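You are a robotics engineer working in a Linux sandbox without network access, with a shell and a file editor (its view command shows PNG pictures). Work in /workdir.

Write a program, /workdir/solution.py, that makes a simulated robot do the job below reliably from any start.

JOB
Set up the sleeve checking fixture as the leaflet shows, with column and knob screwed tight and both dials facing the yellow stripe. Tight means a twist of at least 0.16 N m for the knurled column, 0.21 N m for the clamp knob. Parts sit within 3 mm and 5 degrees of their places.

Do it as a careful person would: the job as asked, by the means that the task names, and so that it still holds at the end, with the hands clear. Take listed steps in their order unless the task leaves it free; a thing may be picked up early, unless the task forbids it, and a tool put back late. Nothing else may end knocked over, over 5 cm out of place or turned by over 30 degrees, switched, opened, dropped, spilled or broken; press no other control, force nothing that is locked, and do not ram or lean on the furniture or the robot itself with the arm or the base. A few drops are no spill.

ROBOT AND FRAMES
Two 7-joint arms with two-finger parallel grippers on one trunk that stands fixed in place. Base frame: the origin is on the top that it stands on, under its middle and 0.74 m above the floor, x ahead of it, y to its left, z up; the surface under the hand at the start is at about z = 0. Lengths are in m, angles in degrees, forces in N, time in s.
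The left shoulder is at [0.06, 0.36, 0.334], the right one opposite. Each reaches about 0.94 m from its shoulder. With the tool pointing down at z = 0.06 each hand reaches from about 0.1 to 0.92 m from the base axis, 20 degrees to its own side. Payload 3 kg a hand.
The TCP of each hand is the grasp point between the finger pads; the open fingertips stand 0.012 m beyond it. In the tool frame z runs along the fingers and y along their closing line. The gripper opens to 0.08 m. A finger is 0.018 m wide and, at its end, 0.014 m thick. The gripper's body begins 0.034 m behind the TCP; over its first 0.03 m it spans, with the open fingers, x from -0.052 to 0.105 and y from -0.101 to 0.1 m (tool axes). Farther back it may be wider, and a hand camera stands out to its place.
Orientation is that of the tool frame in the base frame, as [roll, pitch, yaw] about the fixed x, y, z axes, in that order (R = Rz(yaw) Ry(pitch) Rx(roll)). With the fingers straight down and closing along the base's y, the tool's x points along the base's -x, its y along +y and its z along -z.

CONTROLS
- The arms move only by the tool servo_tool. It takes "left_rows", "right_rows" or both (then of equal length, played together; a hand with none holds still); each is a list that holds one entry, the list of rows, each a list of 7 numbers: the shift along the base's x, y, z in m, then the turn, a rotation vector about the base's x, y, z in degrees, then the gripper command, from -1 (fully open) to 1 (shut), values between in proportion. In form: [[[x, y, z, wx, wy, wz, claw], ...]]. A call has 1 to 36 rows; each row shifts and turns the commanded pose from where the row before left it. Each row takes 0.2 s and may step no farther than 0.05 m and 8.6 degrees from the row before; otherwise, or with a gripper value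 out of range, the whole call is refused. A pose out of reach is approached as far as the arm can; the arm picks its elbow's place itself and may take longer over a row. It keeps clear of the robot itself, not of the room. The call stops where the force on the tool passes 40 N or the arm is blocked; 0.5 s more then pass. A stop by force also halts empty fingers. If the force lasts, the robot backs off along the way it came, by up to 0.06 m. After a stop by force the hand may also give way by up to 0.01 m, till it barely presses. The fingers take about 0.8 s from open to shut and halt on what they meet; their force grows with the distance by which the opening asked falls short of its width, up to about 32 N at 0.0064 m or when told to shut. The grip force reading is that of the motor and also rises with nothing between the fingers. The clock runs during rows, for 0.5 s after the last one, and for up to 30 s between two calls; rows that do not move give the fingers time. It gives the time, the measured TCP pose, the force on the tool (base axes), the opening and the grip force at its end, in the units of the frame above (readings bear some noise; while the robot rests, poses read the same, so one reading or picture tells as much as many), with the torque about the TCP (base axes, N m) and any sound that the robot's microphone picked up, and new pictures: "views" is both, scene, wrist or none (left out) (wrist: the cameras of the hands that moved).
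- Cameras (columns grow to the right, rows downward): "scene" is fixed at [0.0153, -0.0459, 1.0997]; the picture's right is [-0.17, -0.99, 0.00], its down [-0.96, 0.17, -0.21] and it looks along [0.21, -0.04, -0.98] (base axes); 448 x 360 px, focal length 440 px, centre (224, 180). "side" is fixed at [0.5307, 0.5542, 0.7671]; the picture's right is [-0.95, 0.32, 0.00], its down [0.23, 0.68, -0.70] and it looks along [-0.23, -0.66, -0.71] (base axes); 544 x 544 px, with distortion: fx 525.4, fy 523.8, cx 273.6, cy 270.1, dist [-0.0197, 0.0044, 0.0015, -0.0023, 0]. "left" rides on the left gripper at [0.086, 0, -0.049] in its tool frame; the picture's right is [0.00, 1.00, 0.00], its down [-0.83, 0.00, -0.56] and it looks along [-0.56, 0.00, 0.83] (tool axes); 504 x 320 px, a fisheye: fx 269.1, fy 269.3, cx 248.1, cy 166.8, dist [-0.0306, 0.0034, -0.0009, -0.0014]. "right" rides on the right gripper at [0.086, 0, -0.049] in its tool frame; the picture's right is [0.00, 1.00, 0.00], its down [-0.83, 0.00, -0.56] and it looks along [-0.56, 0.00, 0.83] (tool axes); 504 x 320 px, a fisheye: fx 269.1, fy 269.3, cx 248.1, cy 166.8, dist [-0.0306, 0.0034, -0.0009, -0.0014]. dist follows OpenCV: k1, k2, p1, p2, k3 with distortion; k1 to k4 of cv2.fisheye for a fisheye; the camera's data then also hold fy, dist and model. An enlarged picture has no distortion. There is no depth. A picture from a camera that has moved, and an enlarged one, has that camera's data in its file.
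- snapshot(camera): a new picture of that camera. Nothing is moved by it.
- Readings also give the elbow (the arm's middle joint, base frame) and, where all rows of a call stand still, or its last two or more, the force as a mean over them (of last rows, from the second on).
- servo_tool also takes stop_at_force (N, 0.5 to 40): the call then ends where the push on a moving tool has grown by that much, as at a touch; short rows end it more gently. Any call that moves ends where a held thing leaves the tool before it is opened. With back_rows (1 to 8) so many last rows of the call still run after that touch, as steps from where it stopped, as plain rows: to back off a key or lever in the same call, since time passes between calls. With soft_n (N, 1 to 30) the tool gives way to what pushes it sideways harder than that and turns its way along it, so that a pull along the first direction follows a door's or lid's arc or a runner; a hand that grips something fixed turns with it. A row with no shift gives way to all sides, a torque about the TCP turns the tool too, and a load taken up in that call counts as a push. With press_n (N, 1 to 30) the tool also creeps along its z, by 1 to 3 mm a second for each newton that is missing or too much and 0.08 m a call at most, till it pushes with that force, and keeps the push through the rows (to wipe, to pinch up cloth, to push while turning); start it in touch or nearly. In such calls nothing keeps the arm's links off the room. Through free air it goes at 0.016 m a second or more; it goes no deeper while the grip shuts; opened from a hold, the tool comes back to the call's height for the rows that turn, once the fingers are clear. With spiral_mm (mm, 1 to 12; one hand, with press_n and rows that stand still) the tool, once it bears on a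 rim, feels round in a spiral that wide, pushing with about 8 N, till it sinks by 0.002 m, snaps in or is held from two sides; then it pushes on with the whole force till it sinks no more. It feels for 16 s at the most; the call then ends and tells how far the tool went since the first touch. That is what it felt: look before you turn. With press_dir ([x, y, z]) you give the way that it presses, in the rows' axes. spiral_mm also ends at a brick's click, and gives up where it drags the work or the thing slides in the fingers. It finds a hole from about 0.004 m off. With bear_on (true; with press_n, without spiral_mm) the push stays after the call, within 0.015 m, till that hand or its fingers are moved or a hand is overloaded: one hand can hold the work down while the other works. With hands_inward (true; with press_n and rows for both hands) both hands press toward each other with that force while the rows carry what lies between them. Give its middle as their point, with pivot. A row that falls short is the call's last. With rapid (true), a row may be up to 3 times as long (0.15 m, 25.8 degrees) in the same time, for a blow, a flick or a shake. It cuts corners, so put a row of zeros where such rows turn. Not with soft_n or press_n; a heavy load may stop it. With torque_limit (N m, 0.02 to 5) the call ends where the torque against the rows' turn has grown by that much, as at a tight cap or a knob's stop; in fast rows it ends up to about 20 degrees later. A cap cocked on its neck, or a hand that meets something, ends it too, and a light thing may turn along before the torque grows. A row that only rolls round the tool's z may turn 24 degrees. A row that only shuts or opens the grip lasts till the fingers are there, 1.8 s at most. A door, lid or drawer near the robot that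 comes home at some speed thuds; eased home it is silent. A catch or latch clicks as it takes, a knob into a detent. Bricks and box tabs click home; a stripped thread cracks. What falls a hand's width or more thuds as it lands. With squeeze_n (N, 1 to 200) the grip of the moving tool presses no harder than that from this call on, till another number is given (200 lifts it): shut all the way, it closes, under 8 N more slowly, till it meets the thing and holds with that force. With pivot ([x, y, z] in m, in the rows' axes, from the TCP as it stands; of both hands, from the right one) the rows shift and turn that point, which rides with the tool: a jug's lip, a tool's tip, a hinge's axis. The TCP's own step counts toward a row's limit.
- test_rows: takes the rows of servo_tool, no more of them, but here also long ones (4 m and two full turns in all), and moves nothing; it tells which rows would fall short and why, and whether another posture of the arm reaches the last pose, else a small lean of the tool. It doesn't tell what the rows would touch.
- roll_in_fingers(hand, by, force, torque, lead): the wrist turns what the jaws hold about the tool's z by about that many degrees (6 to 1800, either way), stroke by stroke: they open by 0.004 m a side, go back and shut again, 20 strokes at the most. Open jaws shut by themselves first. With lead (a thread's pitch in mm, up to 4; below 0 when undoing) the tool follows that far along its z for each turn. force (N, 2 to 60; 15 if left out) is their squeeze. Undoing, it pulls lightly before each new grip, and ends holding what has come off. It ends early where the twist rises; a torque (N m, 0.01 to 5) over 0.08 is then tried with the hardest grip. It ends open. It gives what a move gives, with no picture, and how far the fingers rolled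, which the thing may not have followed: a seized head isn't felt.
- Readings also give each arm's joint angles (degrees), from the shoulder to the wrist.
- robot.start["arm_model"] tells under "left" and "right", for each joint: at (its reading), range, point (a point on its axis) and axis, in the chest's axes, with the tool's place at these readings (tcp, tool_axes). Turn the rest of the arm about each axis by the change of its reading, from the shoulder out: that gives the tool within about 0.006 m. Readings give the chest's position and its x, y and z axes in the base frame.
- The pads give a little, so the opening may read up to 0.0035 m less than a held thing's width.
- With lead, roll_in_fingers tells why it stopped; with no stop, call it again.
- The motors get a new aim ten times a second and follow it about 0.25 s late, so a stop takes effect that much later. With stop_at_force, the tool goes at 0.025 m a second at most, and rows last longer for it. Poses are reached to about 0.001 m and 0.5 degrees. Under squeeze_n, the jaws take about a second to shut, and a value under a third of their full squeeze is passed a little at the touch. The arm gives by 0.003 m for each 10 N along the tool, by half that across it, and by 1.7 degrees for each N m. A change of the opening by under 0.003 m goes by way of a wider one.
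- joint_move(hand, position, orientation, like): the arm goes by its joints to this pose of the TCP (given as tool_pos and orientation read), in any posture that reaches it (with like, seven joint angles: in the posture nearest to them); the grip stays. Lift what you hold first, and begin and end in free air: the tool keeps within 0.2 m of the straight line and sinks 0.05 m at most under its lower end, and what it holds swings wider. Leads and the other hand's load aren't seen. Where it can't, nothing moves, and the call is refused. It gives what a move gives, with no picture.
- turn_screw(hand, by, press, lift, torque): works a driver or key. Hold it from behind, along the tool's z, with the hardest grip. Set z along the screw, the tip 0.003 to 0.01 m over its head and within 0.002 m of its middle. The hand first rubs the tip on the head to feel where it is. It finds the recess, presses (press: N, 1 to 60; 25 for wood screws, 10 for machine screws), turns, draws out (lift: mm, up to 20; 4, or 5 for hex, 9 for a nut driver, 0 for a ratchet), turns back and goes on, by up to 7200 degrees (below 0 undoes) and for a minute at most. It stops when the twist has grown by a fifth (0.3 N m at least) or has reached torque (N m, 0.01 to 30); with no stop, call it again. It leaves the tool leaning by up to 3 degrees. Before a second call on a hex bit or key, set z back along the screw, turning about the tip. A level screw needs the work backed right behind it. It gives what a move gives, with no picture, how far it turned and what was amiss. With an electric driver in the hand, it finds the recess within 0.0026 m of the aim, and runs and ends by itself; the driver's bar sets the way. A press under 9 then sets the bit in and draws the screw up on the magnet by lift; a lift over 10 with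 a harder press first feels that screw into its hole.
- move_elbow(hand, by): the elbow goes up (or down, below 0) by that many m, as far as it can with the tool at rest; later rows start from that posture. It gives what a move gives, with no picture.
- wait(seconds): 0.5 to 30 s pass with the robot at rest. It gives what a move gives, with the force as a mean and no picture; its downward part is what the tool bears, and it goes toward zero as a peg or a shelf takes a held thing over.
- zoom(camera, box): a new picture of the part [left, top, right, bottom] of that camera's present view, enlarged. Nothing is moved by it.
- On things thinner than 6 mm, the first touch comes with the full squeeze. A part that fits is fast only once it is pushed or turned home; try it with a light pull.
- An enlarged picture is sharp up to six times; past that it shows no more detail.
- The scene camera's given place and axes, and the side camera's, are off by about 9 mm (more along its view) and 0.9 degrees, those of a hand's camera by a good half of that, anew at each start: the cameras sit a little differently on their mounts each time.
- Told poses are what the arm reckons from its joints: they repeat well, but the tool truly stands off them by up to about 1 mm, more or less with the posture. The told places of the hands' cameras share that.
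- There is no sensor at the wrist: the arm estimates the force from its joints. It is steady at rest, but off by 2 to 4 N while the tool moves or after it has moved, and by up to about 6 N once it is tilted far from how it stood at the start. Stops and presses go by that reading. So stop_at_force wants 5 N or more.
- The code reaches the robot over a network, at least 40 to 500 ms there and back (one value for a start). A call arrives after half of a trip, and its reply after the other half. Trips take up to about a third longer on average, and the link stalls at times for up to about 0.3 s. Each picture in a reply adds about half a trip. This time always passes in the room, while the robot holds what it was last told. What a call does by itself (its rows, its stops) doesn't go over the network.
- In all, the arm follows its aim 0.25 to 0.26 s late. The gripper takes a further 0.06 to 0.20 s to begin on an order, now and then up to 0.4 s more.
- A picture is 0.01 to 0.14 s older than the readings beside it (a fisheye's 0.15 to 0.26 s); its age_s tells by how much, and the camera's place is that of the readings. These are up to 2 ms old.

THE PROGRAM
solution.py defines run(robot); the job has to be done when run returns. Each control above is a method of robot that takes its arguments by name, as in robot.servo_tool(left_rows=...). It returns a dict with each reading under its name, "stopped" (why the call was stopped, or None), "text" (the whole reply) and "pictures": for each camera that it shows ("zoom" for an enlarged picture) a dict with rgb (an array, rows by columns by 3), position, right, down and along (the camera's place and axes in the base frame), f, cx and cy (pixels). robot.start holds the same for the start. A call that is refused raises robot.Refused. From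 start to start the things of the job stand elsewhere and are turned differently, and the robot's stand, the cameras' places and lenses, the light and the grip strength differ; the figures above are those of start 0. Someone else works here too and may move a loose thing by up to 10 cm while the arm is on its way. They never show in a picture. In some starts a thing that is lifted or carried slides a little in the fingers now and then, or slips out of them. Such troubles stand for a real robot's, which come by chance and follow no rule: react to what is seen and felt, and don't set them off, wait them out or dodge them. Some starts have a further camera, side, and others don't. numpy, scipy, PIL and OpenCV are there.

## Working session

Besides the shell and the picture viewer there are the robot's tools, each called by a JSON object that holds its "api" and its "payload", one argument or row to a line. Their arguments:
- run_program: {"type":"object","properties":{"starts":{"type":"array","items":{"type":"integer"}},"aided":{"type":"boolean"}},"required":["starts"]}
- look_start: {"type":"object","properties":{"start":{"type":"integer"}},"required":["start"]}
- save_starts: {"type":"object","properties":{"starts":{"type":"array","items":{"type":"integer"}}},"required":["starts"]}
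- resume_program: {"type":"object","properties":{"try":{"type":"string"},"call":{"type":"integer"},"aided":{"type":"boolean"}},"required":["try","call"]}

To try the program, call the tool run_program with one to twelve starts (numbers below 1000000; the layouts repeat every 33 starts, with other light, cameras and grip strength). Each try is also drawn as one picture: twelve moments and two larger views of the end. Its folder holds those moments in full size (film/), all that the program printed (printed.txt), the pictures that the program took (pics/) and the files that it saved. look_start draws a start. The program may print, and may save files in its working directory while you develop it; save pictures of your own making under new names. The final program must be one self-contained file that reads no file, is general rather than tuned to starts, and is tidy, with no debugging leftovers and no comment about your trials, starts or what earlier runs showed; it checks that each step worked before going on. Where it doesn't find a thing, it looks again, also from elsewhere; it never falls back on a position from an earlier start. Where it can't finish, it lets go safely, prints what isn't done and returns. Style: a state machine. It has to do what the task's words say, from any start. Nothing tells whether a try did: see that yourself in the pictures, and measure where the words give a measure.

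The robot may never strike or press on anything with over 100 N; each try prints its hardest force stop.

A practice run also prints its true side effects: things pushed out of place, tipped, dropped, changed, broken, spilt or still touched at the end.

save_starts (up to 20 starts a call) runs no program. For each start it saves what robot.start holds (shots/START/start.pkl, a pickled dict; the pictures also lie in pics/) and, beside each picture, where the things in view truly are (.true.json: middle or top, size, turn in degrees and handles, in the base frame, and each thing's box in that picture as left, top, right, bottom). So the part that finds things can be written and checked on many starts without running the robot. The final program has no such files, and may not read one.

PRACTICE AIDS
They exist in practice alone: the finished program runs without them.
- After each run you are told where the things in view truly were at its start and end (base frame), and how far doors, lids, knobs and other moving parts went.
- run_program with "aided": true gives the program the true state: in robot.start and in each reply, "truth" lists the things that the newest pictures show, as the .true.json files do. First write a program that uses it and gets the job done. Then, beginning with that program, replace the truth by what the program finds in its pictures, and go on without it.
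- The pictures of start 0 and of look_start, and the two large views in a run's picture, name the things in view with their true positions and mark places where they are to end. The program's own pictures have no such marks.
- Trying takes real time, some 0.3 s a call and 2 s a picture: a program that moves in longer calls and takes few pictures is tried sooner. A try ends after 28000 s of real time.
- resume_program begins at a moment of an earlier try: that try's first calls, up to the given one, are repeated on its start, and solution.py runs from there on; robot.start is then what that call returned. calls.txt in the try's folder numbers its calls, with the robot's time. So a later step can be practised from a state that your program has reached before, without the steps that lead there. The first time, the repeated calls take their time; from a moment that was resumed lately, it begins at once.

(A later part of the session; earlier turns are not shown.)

```bash
cd /workdir; cat src/g_cell.py src/h_find.py
```

```text
# ---------------------------------------------------------------- the work cell

TABLE = box((-300, 1200), (-1000, 1000), (-100, 0))
CAMERA_POLE = [cylinder(55, (0, 110), (-10, 0)), box((-70, 60), (-35, 35), (60, 110)), cylinder(30, (0, 1100), (-15, 0))]
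CLUTTER = box((-300, 1200), (-1000, 1000), (-100, 105))
UNEXPLORED = [box((440, 1200), (-1000, 1000), (0, 270)), box((660, 1200), (-1000, 1000), (0, 1200))]


@dataclass(eq=False)
class Thing:
    kind: str
    pose: np.ndarray
    score: float = 0.0
    fitted: bool = False
    mishaps: int = 0

    @property
    def shape(self):
        return SHAPES[self.kind]

    @property
    def middle(self):
        return apply(self.pose, self.shape.middle)

    def solids(self):
        return self.shape.placed(self.pose)


@dataclass(eq=False)
class Seat:
    """A part's place on the base, in mm: how deep it goes onto what receives it, and how far it may fall home."""
    kind: str
    place: tuple
    receiver: str
    depth: float
    drop: float = 0.0
    twist: float = 0.0
    pose: np.ndarray | None = None
    filled_by: Thing | None = None
    tries: int = 0

    def height_of(self, thing):
        """How far above its home a part is that has entered this seat; infinite if it hasn't."""
        off = thing.middle - apply(self.pose, thing.shape.middle)
        lean = angle(thing.pose[:3, 2], Z)
        entered = (thing.kind == self.kind and np.linalg.norm(off[:2]) < 4 * MM and -3 < off[2] / MM < self.depth
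                   and (min(lean, 180 - lean) if self.kind in ("bridge", "washer") else lean) < 8)
        return off[2] if entered else np.inf


def seats_on(base):
    """The seats in the leaflet's order."""
    stud, bushes = BASE_HOLES["stud"], (BUSH_SPACING, -BUSH_SPACING)
    seats = [*(Seat("button", (*hole, 9), "base", 13, 7.5) for hole in BASE_HOLES["rest"]),
             Seat("spigot", (*BASE_HOLES["centre"], 9), "base", 13, 4.5),
             Seat("column", (*stud, 22), "base", 14, twist=0.24),
             Seat("pillar", (*BASE_HOLES["pillar"], 9), "base", 13, 1.5),
             Seat("sleeve", (0, 0, 33), "spigot", 10, 3),
             Seat("bridge", (0, 0, 80), "column", 31, 3),
             Seat("washer", (*stud, 92), "column", 19, 9),
             Seat("knob", (*stud, 100), "column", 11, twist=0.3),
             *(Seat("bush", (0, y, 81), "bridge", 11, 4.5) for y in bushes),
             *(Seat("dial", (0, y, 64), "bush", 37, 9) for y in bushes)]
    for seat in seats:
        seat.pose = base.pose @ pose(MM * np.array(seat.place))
    return seats


class Cell:
    """Both arms and all that is known of the table. One arm works while the other is parked."""

    def __init__(self, robot):
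        readings = dict(robot.start)
        self.hands = [Hand(name, robot, readings) for name in ("left", "right")]
        self.things, self.seats, self.outline = [], [], None
        stands = [solid for hand in self.hands for solid in hand.arm.stand()]
        self.fixed = [TABLE, *CAMERA_POLE, *stands]
        for hand in self.hands:
            hand.stands = stands
        self.parking = {hand: self.parking_posture(hand) for hand in self.hands}

    @staticmethod
    def parking_posture(hand):
        foot = hand.arm.points[0] * [1, 1, 0]
        outward = 25 * np.sign(foot[1])
        q, strain = hand.arm.postures(pose(foot + 0.33 * heading(outward) + 0.45 * Z, turn(Z, outward) @ TOOL_DOWN)[None])
        return q[0, strain.argmin()]

    def other(self, hand):
        return self.hands[hand is self.hands[0]]

    def of_kind(self, *kinds):
        return [thing for thing in self.things if thing.kind in kinds]

    def loose_parts(self):
        return [thing for thing in self.things if thing.shape.loose and not thing.fitted]

    def open_seats(self, kind):
        return [seat for seat in self.seats if seat.kind == kind and seat.filled_by is None]

    def forget(self, thing):
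        self.things = [other for other in self.things if other is not thing]

    def on_table(self, point, margin=5 * MM):
        return cv2.pointPolygonTest(self.outline, (float(point[0]), float(point[1])), True) > margin

    def solids(self, but=()):
        """The things on the table and the robot's fixed parts."""
        held = [hand.held for hand in self.hands]
        return self.fixed + [solid for thing in self.things if thing not in but and thing not in held
                             for solid in thing.solids()]

    def bounds(self):
        """The room behind the leaflet is out of bounds."""
        for leaflet in self.of_kind("leaflet"):
            return [box(((leaflet.middle[0] + 0.11) / MM, 1200), (-1000, 1000), (0, 1200))]
        return UNEXPLORED

    def obstacles(self, hand, but=()):
        """All that this hand must keep off once the other one is parked."""
        other = self.other(hand)
        parked = self.parking[other]
        tool = other.arm.chain(parked[None])[2][0]
        return (self.solids(but) + self.bounds() + other.arm.links(parked)
                + [solid.moved(tool) for solid in PALM + fingers(FULL_OPENING)])

    def is_parked(self, hand):
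        return np.abs(hand.posture - self.parking[hand]).max() < 0.2

    def park(self, hand):
        if not self.is_parked(hand):
            self.go(hand, self.parking[hand], self.solids() + self.bounds() + self.other(hand).solids())

    def travel(self, hand, q):
        self.park(self.other(hand))
        self.go(hand, q, self.obstacles(hand))

    @staticmethod
    def go(hand, q, obstacles):
        route = hand.route(q, obstacles + [CLUTTER])
        if route is None:
            raise Setback(f"no free way for the {hand.name} arm")
        hand.follow(route)

    def picture(self, hand, target, radius):
        picture = hand.picture(target, radius, [solid for each in self.hands for solid in each.solids()])
        self.explain(picture)
        return picture

    def explain(self, picture):
        for board in self.of_kind("pin block", "parts board"):
            picture.claim(board.shape, board.pose)

    def viewpoints(self, hand, target, span, elevations, apart_from, subject):
        """Postures from which this hand sees the target, each with its cost."""
        choices = list(itertools.product(range(0, 360, 30), elevations))
        tools = np.array([hand.viewing_pose(target, span, yaw, elevation) for yaw, elevation in choices])
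        eyes = (tools @ hand.mount)[:, :3, 3]
        costs = np.array([2.5 * elevations.index(elevation) for _, elevation in choices])
        for picture in apart_from:
            costs += [0.3 * max(0.0, 40 - angle(eye - target, picture.eye - target)) for eye in eyes]
        obstacles = self.obstacles(hand, but=[subject])
        spots = target + 0.012 * np.array([X, Y, -X, -Y]) + 0.004 * Z
        for solid in obstacles:
            costs += 3 * (solid.hides(spots, eyes[:, None]) & (solid.gap(spots) > 0)).sum(axis=1)
        q, strain = hand.arm.postures(tools)
        costs = costs[:, None] + strain + 0.6 * np.abs(q - hand.posture).max(axis=2) + 1.5 * self.is_parked(hand)
        q, costs = q.reshape(-1, 7), costs.ravel()
        costs[hand.room(q, obstacles + [CLUTTER]) < TRAVEL_MARGIN] = np.inf
        best = costs.reshape(strain.shape).argmin(axis=1) + strain.shape[1] * np.arange(len(tools))
        return [(costs[k], hand, q[k]) for k in best if np.isfinite(costs[k])]

    def look(self, target, radius, span=0.28, elevations=(80, 62), apart_from=(), subject=None, hands=None):
        """A picture of the target from the best free viewpoint; the first elevations are preferred."""
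        hands = hands or [hand for hand in self.hands if distance(target, hand.arm.points[0]) < 1.0]
        views = []
        for extra in (0, 1, 2):
            views += [(cost + 2 * extra, hand, q) for each in hands for cost, hand, q in
                      self.viewpoints(each, target, span + 0.08 * extra, elevations, apart_from, subject)]
            views.sort(key=lambda view: view[0])
            if views and views[0][0] < 6 + 2 * extra:
                break
        for _, hand, q in views[:6]:
            try:
                self.travel(hand, q)
            except Setback:
                continue
            return self.picture(hand, target, radius)
        return None

    def rise(self):
        """Takes both hands straight up, clear of the table, and parks them."""
        for hand in self.hands:
            hand.slide(shifted(hand.tool, Z * max(0.0, 0.36 - hand.tool[2, 3])))
        for hand in sorted(self.hands, key=lambda each: distance(each.posture, self.parking[each])):
            self.park(hand)


# ---------------------------------------------------------------- finding the base, the boards and the leaflet

FOOTPRINTS = {"base": ((-58, 50), (-128, 128)), "pin block": ((-92, 92), (-95, 95)),
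              "parts board": ((-122, 122), (-120, 120)), "leaflet": ((-96, 52), (-210, 210))}
MAP_CELL = 6 * MM
MAP_POINTS = np.stack(np.meshgrid(np.arange(-0.1, 0.85, MAP_CELL), np.arange(-0.85, 0.85, MAP_CELL), [0.012],
                                  indexing="ij"), axis=-1)[:, :, 0]


def cover_map(pictures):
    """The table from above: 1 where something covers the wood, -1 where it is bare, 0 where it wasn't seen."""
    covered, seen = np.zeros((2, *MAP_POINTS.shape[:2]), np.float32)
    for picture in pictures:
        shown = picture.shows(MAP_POINTS)
        bare = picture.colours[picture.index(picture.project(MAP_POINTS)[0])] == WOOD
        covered += shown * np.where(bare, -1, 1)
        seen += shown
    return covered / np.maximum(seen, 1)


def table_outline(pictures):
    bare = cv2.morphologyEx((cover_map(pictures) < 0).astype(np.uint8), cv2.MORPH_OPEN, np.ones((4, 4), np.uint8))
    return cv2.convexHull(MAP_POINTS[bare > 0][:, :2].astype(np.float32))


def footprint_guesses(kind, cover, count=8):
    """Level poses at which the thing's footprint is covered and the wood round it is bare."""
    footprint = box(*FOOTPRINTS[kind], (-100, 100))
    ticks = np.arange(-45, 46) * MAP_CELL
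    around = np.stack(np.meshgrid(ticks, ticks, [0], indexing="ij"), axis=-1)[:, :, 0]
    yaws = np.arange(0, 360, 8)
    responses = []
    for yaw in yaws:
        gap = footprint.gap(around @ turn(Z, yaw))
        within, without = (gap < 0) & (gap > -0.03), (gap >= 0) & (gap < 0.015)
        responses.append(cv2.filter2D(cover, -1, (within / within.sum() - without / without.sum()).astype(np.float32),
                                      borderType=cv2.BORDER_CONSTANT))
    best, best_yaw = np.max(responses, axis=0), yaws[np.argmax(responses, axis=0)]
    guesses = []
    for _ in range(count):
        at = np.unravel_index(best.argmax(), best.shape)
        T = pose(MAP_POINTS[at] * [1, 1, 0], turn(Z, best_yaw[at]))
        middle = footprint.pose[:3, 3]
        guesses += [T @ pose(middle, turn(Z, quarter)) @ pose(-middle) for quarter in (0, 90, 180, 270)]
        best[np.linalg.norm(MAP_POINTS - MAP_POINTS[at], axis=-1) < 0.02] = -np.inf
    return np.array(guesses)


def showing(pictures, shape, poses, share=0.15):
    """The pictures that hold a fair part of the shape at any of these poses."""
    points = apply_all(np.array(poses), shape.points[:60])
    return [picture for picture in pictures if picture.inside(picture.project(points)[0]).mean(axis=1).max() > share]


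def find_large(kind, pictures, cell, slack=2.5 * MM):
    """The base, a board or the leaflet, or None."""
    shape = SHAPES[kind]
    cover = cover_map(pictures)
    cover[clearance([solid for thing in cell.things for solid in thing.solids()],
                    MAP_POINTS[..., None, :] * [1, 1, 0.3]) < 8 * MM] = -1
    guesses = footprint_guesses(kind, cover)
    fit = Fit(shape, guesses, showing(pictures, shape, guesses, 0.25), cell.solids(), LEVEL, samples=150)
    fit.refine(12, 6, 3).keep(4, slack).refine(3, 1.5, 0.7).keep(1, slack)
    return Thing(kind, fit.poses[0]) if fit.score[0] > 0.3 else None


def sighting_of_base(picture, guess):
    """The picture, points of the base and the pixels at which it shows them, or None."""
    shape = SHAPES["base"]
    offsets = np.arange(-12, 13, 6) * MM
    fit = Fit(shape, [shifted(guess, [x, y, 0]) for x in offsets for y in offsets], [picture], spread=(20, 20, 10, 2, 2, 3))
    fit.refine(4, 2).keep(3)
    fit.samples = 600
    fit.refine(1, 0.4).keep(1)
    points = MM * np.array([(x, y, BASE_TOP) for x in (-45, 0, 35) for y in (-70, 0, 70)])
    return (picture, points, picture.project(apply(fit.as_seen(0)[0], points))[0]) if fit.score[0] > 0.4 else None


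def calibrate(calibrations, groups, base):
    """Finds how the cameras sit and where the base stands, so that all sightings of it agree.

    The sightings of a group were made from one posture and share the arm's error there.
    """
    start = base.pose.copy()
    own_end = 3 + 9 * len(calibrations)
    likely = np.r_[np.full(3, 0.1), np.tile(np.repeat([0.008, 0.012, 0.0005], 3), len(calibrations)),
                   np.tile(np.repeat([0.0005, 0.0015], 3), len(groups))]

    def misfits(values):
        base.pose = start @ nudge(np.r_[values[:2], 0, 0, 0, values[2]])
        for calibration, own in zip(calibrations, values[3:own_end].reshape(-1, 9)):
            calibration.mount_fix, calibration.offset = nudge(own[:6]), own[6:]
        rows = [values / likely]
        for group, error in zip(groups, values[own_end:].reshape(-1, 6)):
            for picture, points, pixels in group:
                found, depth = picture.project(apply(base.pose @ nudge(error), points))
                rows.append(((found - pixels) * depth[:, None] / picture.f).ravel() / (0.3 * MM))
        return np.concatenate(rows)

    best = least_squares(misfits, 0 * likely, loss="soft_l1", f_scale=2, x_scale=likely).x
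    misfits(best)
    log('calibrated', np.abs(misfits(best)[len(likely):]).mean().round(2), (best[3:own_end] * 1e3).round(1).tolist(), (best[own_end:].reshape(-1, 6)[:, :3] * 1e3).round(1).tolist())  #dev


# ---------------------------------------------------------------- finding the loose parts

COUNTS = {"bridge": 1, "spigot": 1, "knob": 1, "sleeve": 1, "column": 1, "pillar": 1, "dial": 2, "bush": 2, "button": 3,
          "washer": 1}
PIN_LENGTHS = {"button": 13, "spigot": 13, "pillar": 13, "bush": 11}
FAINT_FIT, GOOD_FIT, CLEAR_FIT = 0.3, 0.4, 0.6


def leanings(*rings):
    """Rotations that lean z by each (degrees, count) ring's angle, in count directions."""
    return np.array([turn(heading(360 * k / count), degrees) for degrees, count in rings for k in range(count)])


ANY_WAY = leanings((0, 1), (30, 6), (60, 8), (90, 16), (180, 1))
FACE_UP = turn(Y, 90)

# Patches of colour that betray a part: kind, classes, least and greatest half width in mm, height of their middle
BLOBS = [("button", [BRASS, GLARE], 3.5, 12, 19), ("bush", [BRASS, GLARE], 3.5, 14, 15), ("spigot", [ORANGE], 6, 26, 24),
         ("knob", [RED], 6, 24, 12), ("column", [DARK], 6, 16, 30), ("column", [DARK, PALE, GLARE], 9, 16, 30),
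         ("pillar", [DARK, PALE, GLARE], 5, 12, 42)]

# Round rims that betray a part: kind, radius, the rim's pose on the part, the ways in which it may lean
RIMS = [("sleeve", 28, pose(30 * MM * Z), leanings((0, 1), (30, 6), (80, 12))),
        ("washer", 13, pose(8 * MM * Z), leanings((0, 1), (33, 8))),
        ("column", 13, pose(58 * MM * Z), leanings((0, 1))),
        ("pillar", 10, pose(71 * MM * Z), leanings((0, 1))),
        ("dial", 21.5, pose(DIAL_CENTRE * MM * Z - 9 * MM * X, FACE_UP.T), leanings((0, 1), (28, 8), (52, 12)))]


def ground_under(point, cell):
    """The height of the table, board or base under a point."""
    tops = [solid.pose[2, 3] + solid.half[2] for thing in cell.of_kind("base", "pin block", "parts board")
            for solid in thing.solids() if solid.gap(np.r_[point[:2], solid.pose[2, 3]]) < 0]
    return max(tops, default=0.0)


def resting(shape, rotations, anchor, picture, pixel, cell):
    """The poses in which the shape, so turned, rests with its anchor point seen at the pixel."""
    rises = -((shape.skin - anchor) @ rotations[:, 2].T).min(axis=0)
    ground = ground_under(picture.on_level(pixel, np.median(rises) + 0.01), cell)
    return [pose(picture.on_level(pixel, rise + ground) - R @ anchor, R) for R, rise in zip(rotations, rises)]


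def peaks(values, apart, least):
    """Pixels of the local maxima of a map, highest first."""
    apart = int(apart) | 1
    tops = np.argwhere((values >= cv2.dilate(values, np.ones((apart, apart), np.uint8))) & (values > least))
    return tops[np.argsort(-values[tuple(tops.T)])][:, ::-1]


def millimetre(picture):
    """About how many pixels a millimetre on the table spans."""
    return MM * picture.f / distance(picture.on_level(picture.size / 2, 0.015), picture.eye)


def blob_sites(picture, classes, least, most):
    scale = millimetre(picture)
    mask = np.isin(picture.colours, classes).astype(np.uint8)
    outlines = cv2.findContours(mask, cv2.RETR_CCOMP, cv2.CHAIN_APPROX_SIMPLE)[0]
    for outline in outlines:
        if cv2.contourArea(outline) < np.pi * (6 * scale) ** 2:
            cv2.drawContours(mask, [outline], -1, 1, cv2.FILLED)
    width = cv2.GaussianBlur(cv2.distanceTransform(np.pad(mask, 1), cv2.DIST_L2, 5)[1:-1, 1:-1], (0, 0), scale) / scale
    return [pixel for pixel in peaks(width, 12 * scale, least * 0.8) if width[pixel[1], pixel[0]] < most]


def rim_sites(picture, radius, height, rotations, free):
    """Pixels at which circles of this radius have their middle, each with the way that it leans."""
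    scale = millimetre(picture) / 2
    points = picture.on_level(picture.edges[free], height)
    along = picture.on_level((picture.edges + picture.edge_normals[:, ::-1] * [-1, 1])[free], height) - points
    planes = unit(np.cross(points - picture.eye, along))
    size = picture.size // 2
    votes = np.zeros((len(rotations), size[1], size[0]), np.float32)
    for layer, rotation in zip(votes, rotations):
        inward = radius * MM * unit(planes - np.outer(planes @ rotation[:, 2], rotation[:, 2]))
        pixels = picture.project(np.vstack([points + inward, points - inward]))[0]
        pixels = np.rint(pixels[picture.inside(pixels)] / 2).astype(int)
        np.add.at(layer, (pixels[:, 1], pixels[:, 0]), 1)
        blur = (0.6 + 0.04 * radius) * scale
        layer[:] = cv2.GaussianBlur(layer, (0, 0), blur) * blur ** 2 / (2 * radius * scale)
    best = votes.max(axis=0)
    return [(2 * pixel, rotations[np.argsort(-votes[:, pixel[1], pixel[0]])[:3]])
            for pixel in peaks(best, 1.2 * radius * scale, 0.2)[:5]]


def bridge_guesses(picture, cell):
    count, labels, stats, _ = cv2.connectedComponentsWithStats((picture.colours == BLUE).astype(np.uint8))
    for label in np.flatnonzero(stats[:, cv2.CC_STAT_AREA] > 250 * millimetre(picture) ** 2)[1:]:
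        points = picture.on_level(np.argwhere(labels == label)[::7, ::-1], 0.018)
        points = points[picture.shows(points, [solid for thing in cell.of_kind("leaflet") for solid in thing.solids()])]
        if len(points) > 30:
            middle = points.mean(axis=0)
            along = np.linalg.svd(points - middle, full_matrices=False)[2][0]
            reach = (points - middle) @ along
            yield middle, [pose(middle + along * (end - 0.092 * np.sign(end)), axes(Z, np.cross(along, Z)) @ lean)
                           @ pose(-6 * MM * Z) for end in (reach.min(), reach.max())
                           for lean in (np.eye(3), turn(X, 15), turn(X, -15), turn(Y, 25), turn(Y, -25), turn(Y, 90))]


def sites(kind, picture, cell):
    """Places in a picture that may show a part of this kind, each with guesses of its pose."""
    shape = SHAPES[kind]
    taken = cell.fixed + [solid for thing in cell.things if thing.kind not in ("base", "pin block", "parts board")
                          for solid in thing.solids()]
    if kind == "bridge":
        yield from bridge_guesses(picture, cell)
    for block, (owner, x, y, _) in itertools.product(cell.of_kind("pin block"), PIN_BLOCK_HOLES):
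        stored = block.pose @ pose(MM * np.array([x, y, PIN_BLOCK_TOP - PIN_LENGTHS[owner]]))
        if owner == kind and picture.shows(apply(stored, shape.middle)[None])[0]:
            yield apply(stored, shape.middle), [stored]
    for seat in cell.open_seats(kind):
        if picture.shows(apply(seat.pose, shape.middle)[None])[0] and seat.tries:
            yield apply(seat.pose, shape.middle), [seat.pose, shifted(seat.pose, Z * seat.depth * MM / 2)]
    for _, classes, least, most, height in (blob for blob in BLOBS if blob[0] == kind):
        for pixel in blob_sites(picture, classes, least, most):
            place = picture.on_level(pixel, 0.025)
            if cell.on_table(place) and picture.shows(place[None], taken)[0]:
                yield place, resting(shape, ANY_WAY, height * MM * Z, picture, pixel, cell)
    for _, radius, rim, rotations in (rim for rim in RIMS if rim[0] == kind):
        height = 0.008 + (0.018 if kind == "dial" else rim[2, 3])
        free = picture.shows(picture.on_level(picture.edges, 0.004), taken) & ~picture.claimed[1:]
        for pixel, leans in rim_sites(picture, radius, height, rotations, free):
            guesses = resting(shape, leans @ rim[:3, :3].T, rim[:3, 3], picture, pixel, cell)
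            yield picture.on_level(pixel, height), guesses + [T @ flipped(kind) for T in guesses]


def about_dial(axis, degrees):
    return pose(DIAL_CENTRE * MM * Z, turn(axis, degrees)) @ pose(-DIAL_CENTRE * MM * Z)


def flipped(kind):
    """The turn that puts a part the other way up in the same room."""
    middle = SHAPES[kind].middle
    return about_dial(Z, 180) if kind == "dial" else pose(middle, turn(X, 180)) @ pose(-middle)


def shaken(T, shape, count=16):
    """The pose and some that lie a little off it."""
    about = pose(shape.middle)
    steps = np.random.default_rng(1).normal(size=(count, 6)) * np.repeat([0.7 * MM, 0.06], 3)
    return [T] + [T @ about @ nudge(step) @ inverse(about) for step in steps]


def best_fit(kind, guesses, pictures, blockers, samples=120):
    """The pose, near one of the guesses, that suits the pictures best, and its score."""
    shape = SHAPES[kind]
    pictures = showing(pictures, shape, guesses)[-4:]
    fit = Fit(shape, guesses, pictures, blockers, samples=60).refine(4, 2).keep(3)
    if kind == "dial" and fit.score[0] > 0.15:
        spins = [T @ about_dial(X, degrees) for T in fit.poses[:2] for degrees in range(0, 360, 10)]
        fit = Fit(shape, spins, pictures, blockers).refine(2).keep(3)
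    if fit.score[0] > 0.25:
        fit = Fit(shape, [*fit.poses[1:], *shaken(fit.poses[0], shape)], pictures, blockers, samples=samples)
        fit.refine(1.5, 0.7).keep(1)
    return fit.poses[0], fit.score[0]


def settled(thing, pictures, cell):
    """A pose that stands flat on what is under it, if the pictures bear that out; else the pose as it is."""
    shape, T = thing.shape, thing.pose
    up = min(((X, -X) if thing.kind == "dial" else (Z, -Z)), key=lambda axis: angle(T[:3, :3] @ axis, Z))
    if angle(T[:3, :3] @ up, Z) > 14:
        return T
    rotation = aligning(T[:3, :3] @ up, Z) @ T[:3, :3]
    ground = ground_under(thing.middle, cell)
    height = -((shape.skin - shape.middle) @ rotation[2]).min()
    levels = {ground, ground - PIN_LENGTHS.get(thing.kind, 0) * MM}
    guesses = [pose(np.r_[thing.middle[:2], level + height] - rotation @ shape.middle, rotation)
               for level in levels if abs(level + height - thing.middle[2]) < 7 * MM and level >= 0]
    if not guesses:
        return T
    pictures, blockers = showing(pictures, shape, guesses)[-4:], cell.solids(but=[thing])
    flat = Fit(shape, guesses, pictures, blockers, LEVEL, samples=200).refine(2, 1, 0.5).keep(1)
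    loose = Fit(shape, [T], pictures, blockers, samples=200).refine(1, 0.5).keep(1)
    return flat.poses[0] if flat.score[0] > 0.93 * loose.score[0] - 0.01 else T


def overlaps(thing, cell):
    """Whether the thing would share its room with another part, the leaflet or the robot."""
    entered = any(np.isfinite(seat.height_of(thing)) for seat in cell.open_seats(thing.kind))
    others = [other for other in cell.of_kind("leaflet", *COUNTS) if other is not thing and not (entered and other.fitted)]
    sunk = clearance([solid for other in others for solid in other.solids()],
                     apply(thing.pose, thing.shape.skin)[:, None]) < -2 * MM
    return (sunk.mean() > 0.06 or clearance(cell.fixed, thing.middle[None]) < -4 * MM
            or any(clearance(thing.solids(), other.middle[None]) < -2 * MM for other in others))


def candidates(kind, pictures, cell):
    """Things of this kind that the pictures may show, the clearest first."""
    found, tried = [], []
    for picture in pictures:
        for place, guesses in sites(kind, picture, cell):
            if cell.on_table(place) and all(distance(place, other) > (0.004 if score < CLEAR_FIT else 0.012)
                                            for other, score in tried):
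                thing = Thing(kind, *best_fit(kind, guesses, pictures, cell.solids()))
                tried.append((place, thing.score))
                if thing.score > FAINT_FIT:
                    found.append(thing)
    return sorted(found, key=lambda thing: -thing.score)
```

```bash
cd /workdir; cat src/i_survey.py src/j_plan.py
```

```text
# ---------------------------------------------------------------- looking over the table

def sweep_spots(round_number):
    """Spots that cover the table row by row; each round takes other ones."""
    xs, ys = ((0.13, 0.33, 0.53), np.linspace(0.6, -0.6, 7)) if round_number % 2 == 0 else (
        (0.05, 0.23, 0.43, 0.6), np.linspace(-0.7, 0.7, 8))
    return [np.array([x, y, 0.01]) for row, y in enumerate(ys) for x in xs[::1 - 2 * (row % 2)]]


def overview(cell, spot, round_number=0):
    return cell.look(spot, 0.145, 0.42 - 0.04 * min(round_number, 2), ((86, 70, 55), (68, 82, 55))[round_number > 0])


def base_sightings(cell, hand, base):
    """Groups of sightings of the base: one with only the wrist turning between them, the others single."""
    top = apply(base.pose, BASE_TOP * MM * Z)
    q, strain = hand.arm.postures(pose(top + 0.13 * Z, TOOL_DOWN) @ SPINS[::4])
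    rolled, singles = [], []
    for roll in np.linspace(hand.arm.low[6] + 0.5, hand.arm.high[6] - 0.5, 4):
        with suppress(Setback):
            cell.travel(hand, np.r_[q.reshape(-1, 7)[strain.argmin(), :6], roll])
            rolled.append(cell.picture(hand, top, 0.1))
    for span, elevations in ((0.25, (86, 75)), (0.4, (55, 65)), (0.3, (35, 45))):
        singles.append(cell.look(top, 0.11, span, elevations, list(filter(None, singles)), base, [hand]))
    groups = [[sighting_of_base(picture, base.pose) for picture in group if picture]
              for group in (rolled, *zip(singles))]
    return [list(filter(None, group)) for group in groups]


def find_furnishings(cell, pictures):
    """Adds the boards and the leaflet that the pictures show and that aren't known yet."""
    for kind in ("parts board", "pin block", "leaflet"):
        if not cell.of_kind(kind):
            cell.things += filter(None, [find_large(kind, pictures, cell, 5 * MM)])
    for picture in pictures:
        cell.explain(picture)


def close_pictures(cell, thing, count=2):
    pictures = []
    for _ in range(count):
        pictures += filter(None, [cell.look(thing.middle, thing.shape.radius + 0.03, 0.25 + thing.shape.radius / 2,
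                                            (56, 70, 45, 84), pictures, thing)])
    return pictures


def examine(cell, thing):
    """Looks at a part from close by and two sides. It is kept, in its true pose, only if it is there."""
    pictures = close_pictures(cell, thing)
    cell.forget(thing)
    if not pictures:
        return False
    guesses = [*shaken(thing.pose, thing.shape, 6), thing.pose @ flipped(thing.kind)]
    guesses += [T for picture in pictures for place, poses in sites(thing.kind, picture, cell)
                if distance(place[:2], thing.middle[:2]) < thing.shape.radius for T in poses]
    before = thing.middle  #dev
    thing.pose, thing.score = best_fit(thing.kind, guesses, pictures, cell.solids(), 250)
    log('  examine', thing.kind, round(thing.score, 2), before.round(3), '->', thing.middle.round(4), 'tilt', round(angle(thing.pose[:3, 2], Z)), [p.n for p in pictures], overlaps(thing, cell), TRUTH(thing))  #dev
    if thing.score < GOOD_FIT or overlaps(thing, cell):
        return False
    thing.pose = settled(thing, pictures, cell)
    cell.things.append(thing)
    return True


def missing_kinds(cell):
    return [kind for kind, count in COUNTS.items() if len(cell.of_kind(kind)) < count]


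def find_parts(cell, pictures, kinds):
    """Adds the missing parts that the pictures show and a close look bears out."""
    doubted = []
    for thing in sorted((each for kind in kinds for each in candidates(kind, pictures, cell)),
                        key=lambda each: -each.score):
        if thing.kind not in missing_kinds(cell) or overlaps(thing, cell):
            continue
        log(' candidate', thing.kind, round(thing.score, 2), thing.middle.round(3), TRUTH(thing))  #dev
        like = [place for kind, place in doubted if kind == thing.kind]
        if len(like) < 4 and all(distance(place, thing.middle) > 0.02 for place in like):
            place = thing.middle
            if not examine(cell, thing):
                doubted.append((thing.kind, place))


def survey(cell):
    """Finds the base, tunes both cameras on it, and finds all else that lies in plain view."""
    pictures = []
    for round_number in range(2):
        pictures += filter(None, (overview(cell, spot, round_number) for spot in sweep_spots(round_number)))
        for hand in cell.hands:
            hand.calibration.learn_wood([picture for picture in pictures if picture.calibration is hand.calibration])
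        base = find_large("base", pictures, cell, 20 * MM)
        if base:
            break
    else:
        raise Setback("the fixture's base was not found")
    cell.things = [base]
    groups = [group for hand in sorted(cell.hands, key=cell.is_parked) for group in base_sightings(cell, hand, base)]
    log('sightings', [len(g) for g in groups])  #dev
    calibrate([hand.calibration for hand in cell.hands], groups, base)
    cell.seats, cell.outline = seats_on(base), table_outline(pictures)
    find_furnishings(cell, pictures)
    log('large', [(t.kind, t.pose[:3, 3].round(4).tolist()) for t in cell.things])  #dev
    find_parts(cell, pictures, COUNTS)
    return base


def search(cell, kind, near):
    """Looks for a missing part, first round this place and then all over the table."""
    known = len(cell.of_kind(kind))
    for round_number in range(3):
        spots = sweep_spots(round_number + 1)
        if near is not None:
            near = near * [1, 1, 0] + 0.01 * Z
            spots = [near] + sorted(spots, key=lambda spot: distance(spot, near))
        for spot in spots:
            picture = overview(cell, spot, round_number) if cell.on_table(spot, -0.08) else None
            if picture:
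                find_parts(cell, [picture], missing_kinds(cell))
            if len(cell.of_kind(kind)) > known:
                return True
    return False


# ---------------------------------------------------------------- planning a move of a part

HOVER_HEIGHT = 0.128
STAND_OFF = 45 * MM
TILTS = (0, 10, 20, 30, 38, 45, 52, 59, 65, 71, 80, 90, 105, 120, 128, 135, 143, 152, 160, 180)

# Where a part may be gripped: width in mm, turns of the closing line about its z, the steepest tilt,
# points between the pads in mm, and an extra cost
GRIP_SPOTS = {
    "button": [(14, (0,), 180, [(0, 0, 18.5)], 0)],
    "spigot": [(37.2, (0,), 180, [(0, 0, 23.5), (0, 0, 29)], 0)],
    "column": [(26, (0,), 135, [(0, 0, 52), (0, 0, 40)], 0)],
    "pillar": [(20, (0,), 135, [(0, 0, 62), (0, 0, 48)], 0)],
    "sleeve": [(56, (0,), 180, [(0, 0, 15), (0, 0, 22)], 0)],
    "washer": [(26, (0,), 90, [(0, 0, 4.5)], 0)],
    "knob": [(33, (0,), 180, [(0, 0, 9.5)], 0)],
    "bush": [(20, (0,), 180, [(0, 0, 15.5)], 0)],
    "bridge": [(28, (90,), 38, [(0, y, 6)], abs(y) / 9) for y in (0, 14, -14, 36, -36, 56, -56)],
    "dial": [(44, (0, 180), 90, [(0, 0, DIAL_CENTRE)], 0), (18, (90, 270), 59, [(0, 0, DIAL_CENTRE + 8)], 0)],
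}


# The tilts at which a part may be let go on the table so that it comes to stand or to lie
RESTING_TILTS = {"button": (0, 90, 105, 120), "spigot": (0, 90, 102, 112), "column": (0, 90), "pillar": (0, 90),
                 "sleeve": (0, 15, 30, 90, 100, 108), "washer": (0, 20, 40), "knob": (0, 15, 30, 90, 102, 112),
                 "bush": (0, 12, 90, 105, 115), "bridge": (0,), "dial": (90, 75)}


@dataclass(eq=False)
class Grip:
    """A way to hold a part: the tool's pose in the part's frame, and its tilt from the part's axis."""
    tool: np.ndarray
    width: float
    tilt: float
    cost: float


def grip_families(kind):
    """The grips of a part in families of one direction each, the best families first."""
    families = []
    for width, quarters, steepest, spots, extra in GRIP_SPOTS[kind]:
        tilts = {sign * tilt for tilt in TILTS if tilt <= steepest for sign in (-1, 1)}
        for quarter, tilt in itertools.product(quarters, tilts):
            direction = turn(Z, quarter) @ turn(Y, tilt) @ TOOL_DOWN
            on_pad = [(x, z) for x in (0, -4, 4) for z in ((3, 5, 7, 8.3, 9.6) if x == tilt == 0 else (3, 6.5, 9))]
            cost = extra + (5 + abs(tilt) / 15 if tilt else 0)
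            family = [Grip(pose(MM * np.array(spot), direction) @ pose(-MM * np.array([x, 0, z])), width * MM, tilt,
                           cost + 0.6 * rank + abs(x) * (0.15 if tilt else 0.6) + 0.035 * (z - 3) ** 2)
                      for rank, spot in enumerate(spots) for x, z in on_pad]
            families.append(sorted(family, key=lambda grip: grip.cost))
    return sorted(families, key=lambda family: family[0].cost)


GRIPS = {kind: grip_families(kind) for kind in GRIP_SPOTS}


def equivalents(kind, T):
    """The poses in which the part fills the same room in the same way."""
    if kind == "dial":
        return T[None]
    if kind == "bridge":
        return np.concatenate([T @ SPINS[::12], T @ flipped(kind) @ SPINS[::12]])
    T = pose(T[:3, 3], axes(T[:3, 2], Z + 0.01 * X))
    return np.concatenate([T @ SPINS, T @ flipped(kind) @ SPINS]) if kind == "washer" else T @ SPINS


@cache
def hand_skin(opening):
    """Points on the hand in mixed order, and the distance that each is to keep."""
    parts = [(solid, 5 * MM, 1.5 * MM) for solid in fingers(opening)] + [(solid, 9 * MM, 5 * MM) for solid in PALM]
    skin = np.vstack([np.column_stack([points, np.full(len(points), margin)])
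                      for solid, spacing, margin in parts for points in [solid.skin(spacing)]])
    skin = np.random.default_rng(0).permutation(skin[clearance(PALM, skin[:, None, :3]) > -1 * MM])
    return skin[:, :3], skin[:, 3]


def raised(poses, height):
    poses = np.array(poses)
    poses[..., 2, 3] += height
    return poses


def backed_off(tools, by=STAND_OFF):
    return tools @ pose(-by * Z)


def hovering(tools, balls=HAND_BALLS, least=0.03):
    """The poses above these in which the hand clears all that stands about on the table."""
    lowest = (tools[..., 2, :3] @ balls[:, :3].T - balls[:, 3]).min(axis=-1) + tools[..., 2, 3]
    return raised(tools, np.maximum(HOVER_HEIGHT - lowest, least))


def gaps_of_hand(solids, tools, opening):
    """How much room the hand has to spare at each tool pose, up to 6 mm."""
    points, margins = hand_skin(round(opening, 4))
    gaps = clearance(solids, apply_all(tools, points[:150]), margins[:150], 6 * MM)
    if (gaps > 0).any():
        gaps[gaps > 0] = clearance(solids, apply_all(tools[gaps > 0], points), margins, 6 * MM)
    return gaps


def tightness(solids, tools, opening, way_out):
    """A cost for how near the hand comes to the solids at these tool poses and leaving them; infinite if too near."""
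    costs = np.where(gaps_of_hand(solids, tools, opening) > 0, 0.0, np.inf)
    for by in (6 * MM, 20 * MM):
        free = np.isfinite(costs)
        if free.any():
            gaps = gaps_of_hand(solids, way_out(tools[free], by), opening)
            costs[free] += np.where(gaps > 0, (1 - gaps / (6 * MM)) ** 2, np.inf)
    return costs


def stances(hand, paths, obstacles):
    """For paths of tool poses that end in free air: the best posture at that end, and its cost."""
    q, costs = hand.arm.postures(paths[0])
    count, ways = costs.shape
    q, costs = q.reshape(-1, 7), (costs + hand.reluctance(paths[0])[:, None]).ravel()
    for stage, tools in enumerate(paths):
        live = np.flatnonzero(np.isfinite(costs))
        if len(live) and stage:
            moved, reached = hand.arm.solve(tools[live // ways], q[live], 14, 0.05)
            costs[live] += np.where(reached & (np.abs(moved - q[live]).max(axis=1) < 0.9), hand.arm.strain(moved),
                                    np.inf) / len(paths)
            q[live] = moved
        if len(live):
            room = clearance(obstacles, *hand.arm.balls(q[live]))
            costs[live] += np.where(room > 8 * MM, 40 * np.maximum(0, 0.03 - room), np.inf)
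    best = costs.reshape(count, ways).argmin(axis=1) + ways * np.arange(count)
    return q[best], costs[best]


@dataclass
class Site:
    """Where a part is taken or left: its possible poses there, and what else is about."""
    shape: Shape
    poses: np.ndarray
    solids: list
    taking: bool = False
    depth: float = 0.0
    drop: float = 0.0
    known: dict = field(default_factory=dict)

    def path(self, tools, grip):
        """From these poses of the tool out to free air."""
        if self.taking:
            return [tools, backed_off(tools), hovering(backed_off(tools))]
        return [tools, hovering(tools, loaded_hand(self.shape, inverse(grip.tool)), self.depth + 0.03)]

    def has_room(self, family):
        """For each pose, whether some grip of the family may have room here."""
        if family[0] not in self.known:
            tools = raised(self.poses @ np.array([grip.tool for grip in family])[:, None], self.drop)
            points, margins = hand_skin(round(family[0].width + 5 * MM, 4))
            room = tools[..., 2, 2] < (-0.3 if self.taking else 0.1)
            room &= (tools[..., 2, :3] @ points.T - margins).min(axis=-1) + tools[..., 2, 3] > 0
            if room.any():
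                room[room] = clearance(self.solids, apply_all(tools[room], points[:150]), margins[:150], MM) > 0
            self.known[family[0]] = room.any(axis=0)
        return self.known[family[0]]

    def reach(self, hand, family, obstacles):
        """For each pose, the cost of the arm's reaching it with a grip of this family."""
        if (hand, family[0]) not in self.known:
            costs, live = np.full(len(self.poses), np.inf), self.has_room(family)
            if live.any():
                costs[live] = stances(hand, self.path(self.poses[live] @ family[0].tool, family[0]), obstacles)[1]
            self.known[hand, family[0]] = costs
        return self.known[hand, family[0]]

    def best_way(self, grip, costs):
        """The cost, the tool's pose and the opening of the best way to work here with this grip."""
        best = (np.inf, None, None)
        ways = ([(0.0, slack, cost) for slack, cost in ((8 * MM, 0), (4.5 * MM, 1), (2.5 * MM, 2.5))] if self.taking
                else [(drop, 3 * MM, 600 * drop) for drop in np.arange(0, self.drop + 0.1 * MM, 1.5 * MM)])
        for drop, slack, cost in ways:
            live = np.flatnonzero(costs + cost < best[0])
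            if len(live):
                tools = raised(self.poses[live] @ grip.tool, drop)
                totals = costs[live] + cost + tightness(self.solids, tools, grip.width + 2 * slack,
                                                        backed_off if self.taking else raised)
                if totals.min() < best[0]:
                    best = totals.min(), tools[totals.argmin()], grip.width + 2 * slack
        return best


@dataclass
class Move:
    """A planned move: the tool's poses at the taking and the leaving, and the opening on the way in."""
    hand: Hand
    grip: Grip
    taking: np.ndarray
    opening: float
    target: Site
    leaving: np.ndarray
    cost: float


def in_contact(thing, T, others, heights, slack):
    """The other parts that this one, at pose T, would run into on its way straight up."""
    points = apply(T, thing.shape.skin) + np.array(heights)[:, None, None] * Z
    return [other for other in others if other is not thing and clearance(other.solids(), points).min() < slack]


def taking_site(cell, thing, ignoring=()):
    return Site(thing.shape, equivalents(thing.kind, thing.pose), cell.solids(but=ignoring) + cell.bounds(), True)


def plan_move(cell, thing, source, target, families=None, ignoring=()):
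    """The best way to take the thing from the source to the target with one grip, or None."""
    obstacles = {hand: cell.obstacles(hand, but=[thing, *ignoring]) for hand in cell.hands}
    best, least = None, np.inf
    for family, hand in itertools.product(families or GRIPS[thing.kind], cell.hands):
        if least < 1.2 * family[0].cost + 2:
            break
        if not (source.has_room(family).any() and target.has_room(family).any()):
            continue
        from_costs = source.reach(hand, family, obstacles[hand]) + 0.7 * cell.is_parked(hand)
        if not np.isfinite(from_costs).any():
            continue
        to_costs = target.reach(hand, family, obstacles[hand])
        for grip in family:
            if grip.cost + from_costs.min() + to_costs.min() < least:
                from_cost, taking, opening = source.best_way(grip, from_costs)
                cost, leaving, _ = target.best_way(grip, to_costs + from_cost + grip.cost)
                if cost < least:
                    best, least = Move(hand, grip, taking, opening, target, leaving, cost), cost
    return best


def free_spots(cell, thing):
    """Bare places on the table with room round them, the handiest first."""
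    spots = np.array([(x, y, 0.004) for x in np.arange(0.16, 0.56, 0.02) for y in np.arange(-0.6, 0.61, 0.02)])
    spots = spots[[cell.on_table(spot, thing.shape.radius + 0.05) for spot in spots]]
    solids = [solid for solid in cell.solids(but=[thing]) if solid is not TABLE]
    room = clearance(solids, spots[:, None], thing.shape.radius, 0.06)
    from_feet = np.min([np.linalg.norm(spots - hand.arm.points[0] * [1, 1, 0], axis=1) for hand in cell.hands], axis=0)
    costs = np.linalg.norm(spots - thing.middle, axis=1) - 8 * room + 4 * np.maximum(0, 0.36 - from_feet)
    chosen = []
    for k in np.argsort(costs):
        if room[k] > 0.012 and len(chosen) < 3 and all(distance(spots[k], other) > 0.1 for other in chosen):
            chosen.append(spots[k] * [1, 1, 0])
    return chosen


def resting_sites(cell, thing):
    """Sites at which the part may be left on the table: standing before lying, flat before leaning."""
    shape, lean = thing.shape, angle(thing.pose[:3, 2], Z)
    spots, solids = free_spots(cell, thing), cell.solids(but=[thing]) + cell.bounds()
    for tilt, spot in itertools.product(RESTING_TILTS[thing.kind], spots):
        if tilt <= 90 or lean > 135:
            rotations = [turn(Y, tilt), turn(Y, -tilt)] if tilt else [np.eye(3)]
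            rise = -min(((shape.skin - shape.middle) @ rotation[2]).min() for rotation in rotations)
            yield Site(shape, np.concatenate([pose(spot + rise * Z) @ SPINS @ pose(-rotation @ shape.middle, rotation)
                                              for rotation in rotations]), solids)


def plan_setting_down(cell, thing):
    source = taking_site(cell, thing)
    return next(filter(None, (plan_move(cell, thing, source, target) for target in resting_sites(cell, thing))), None)


def plan_leaving(cell, hand, site):
    """The tool's pose for leaving the held part at this site, held as it now is, or None."""
    grip = Grip(inverse(hand.hold), hand.held_width, 0.0, 0.0)
    turns = np.linalg.norm(rotation_vector((site.poses @ grip.tool)[:, :3, :3] @ hand.tool[:3, :3].T), axis=1)
    return site.best_way(grip, site.reach(hand, [grip], cell.obstacles(hand)) + 3 * turns)[1]


def plan_turning(cell, dial, facing):
    """The best way to grip a standing dial by its faces and turn it on the spot to this rotation, or None."""
    source = taking_site(cell, dial)
    others = cell.solids(but=[dial])
    short_way = np.degrees(rotation_vector(facing @ dial.pose[:3, :3].T)[2])
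    families = [family for family in GRIPS["dial"] if family[0].width < 0.03 and family[0].tilt == 0]
    moves = []
    for hand, family, degrees in itertools.product(cell.hands, families, (short_way, short_way - 360 * np.sign(short_way))):
        for grip in family[:6]:
            tools = np.array([dial.pose @ pose(rotation=turn(Z, part * degrees)) @ grip.tool
                              for part in np.linspace(1, 0, 9)])
            path = [*tools[:-1, None], *source.path(tools[-1:], grip)]
            cost = stances(hand, path, cell.obstacles(hand))[1]
            cost += tightness(others, tools, grip.width + 6 * MM, raised).max()
            cost, taking, opening = source.best_way(grip, cost + grip.cost + abs(degrees) / 90 + cell.is_parked(hand))
            if taking is not None:
                moves.append((Move(hand, grip, taking, opening, source, tools[0], cost), path, degrees))
                break
    return min(moves, key=lambda option: option[0].cost, default=None)
```

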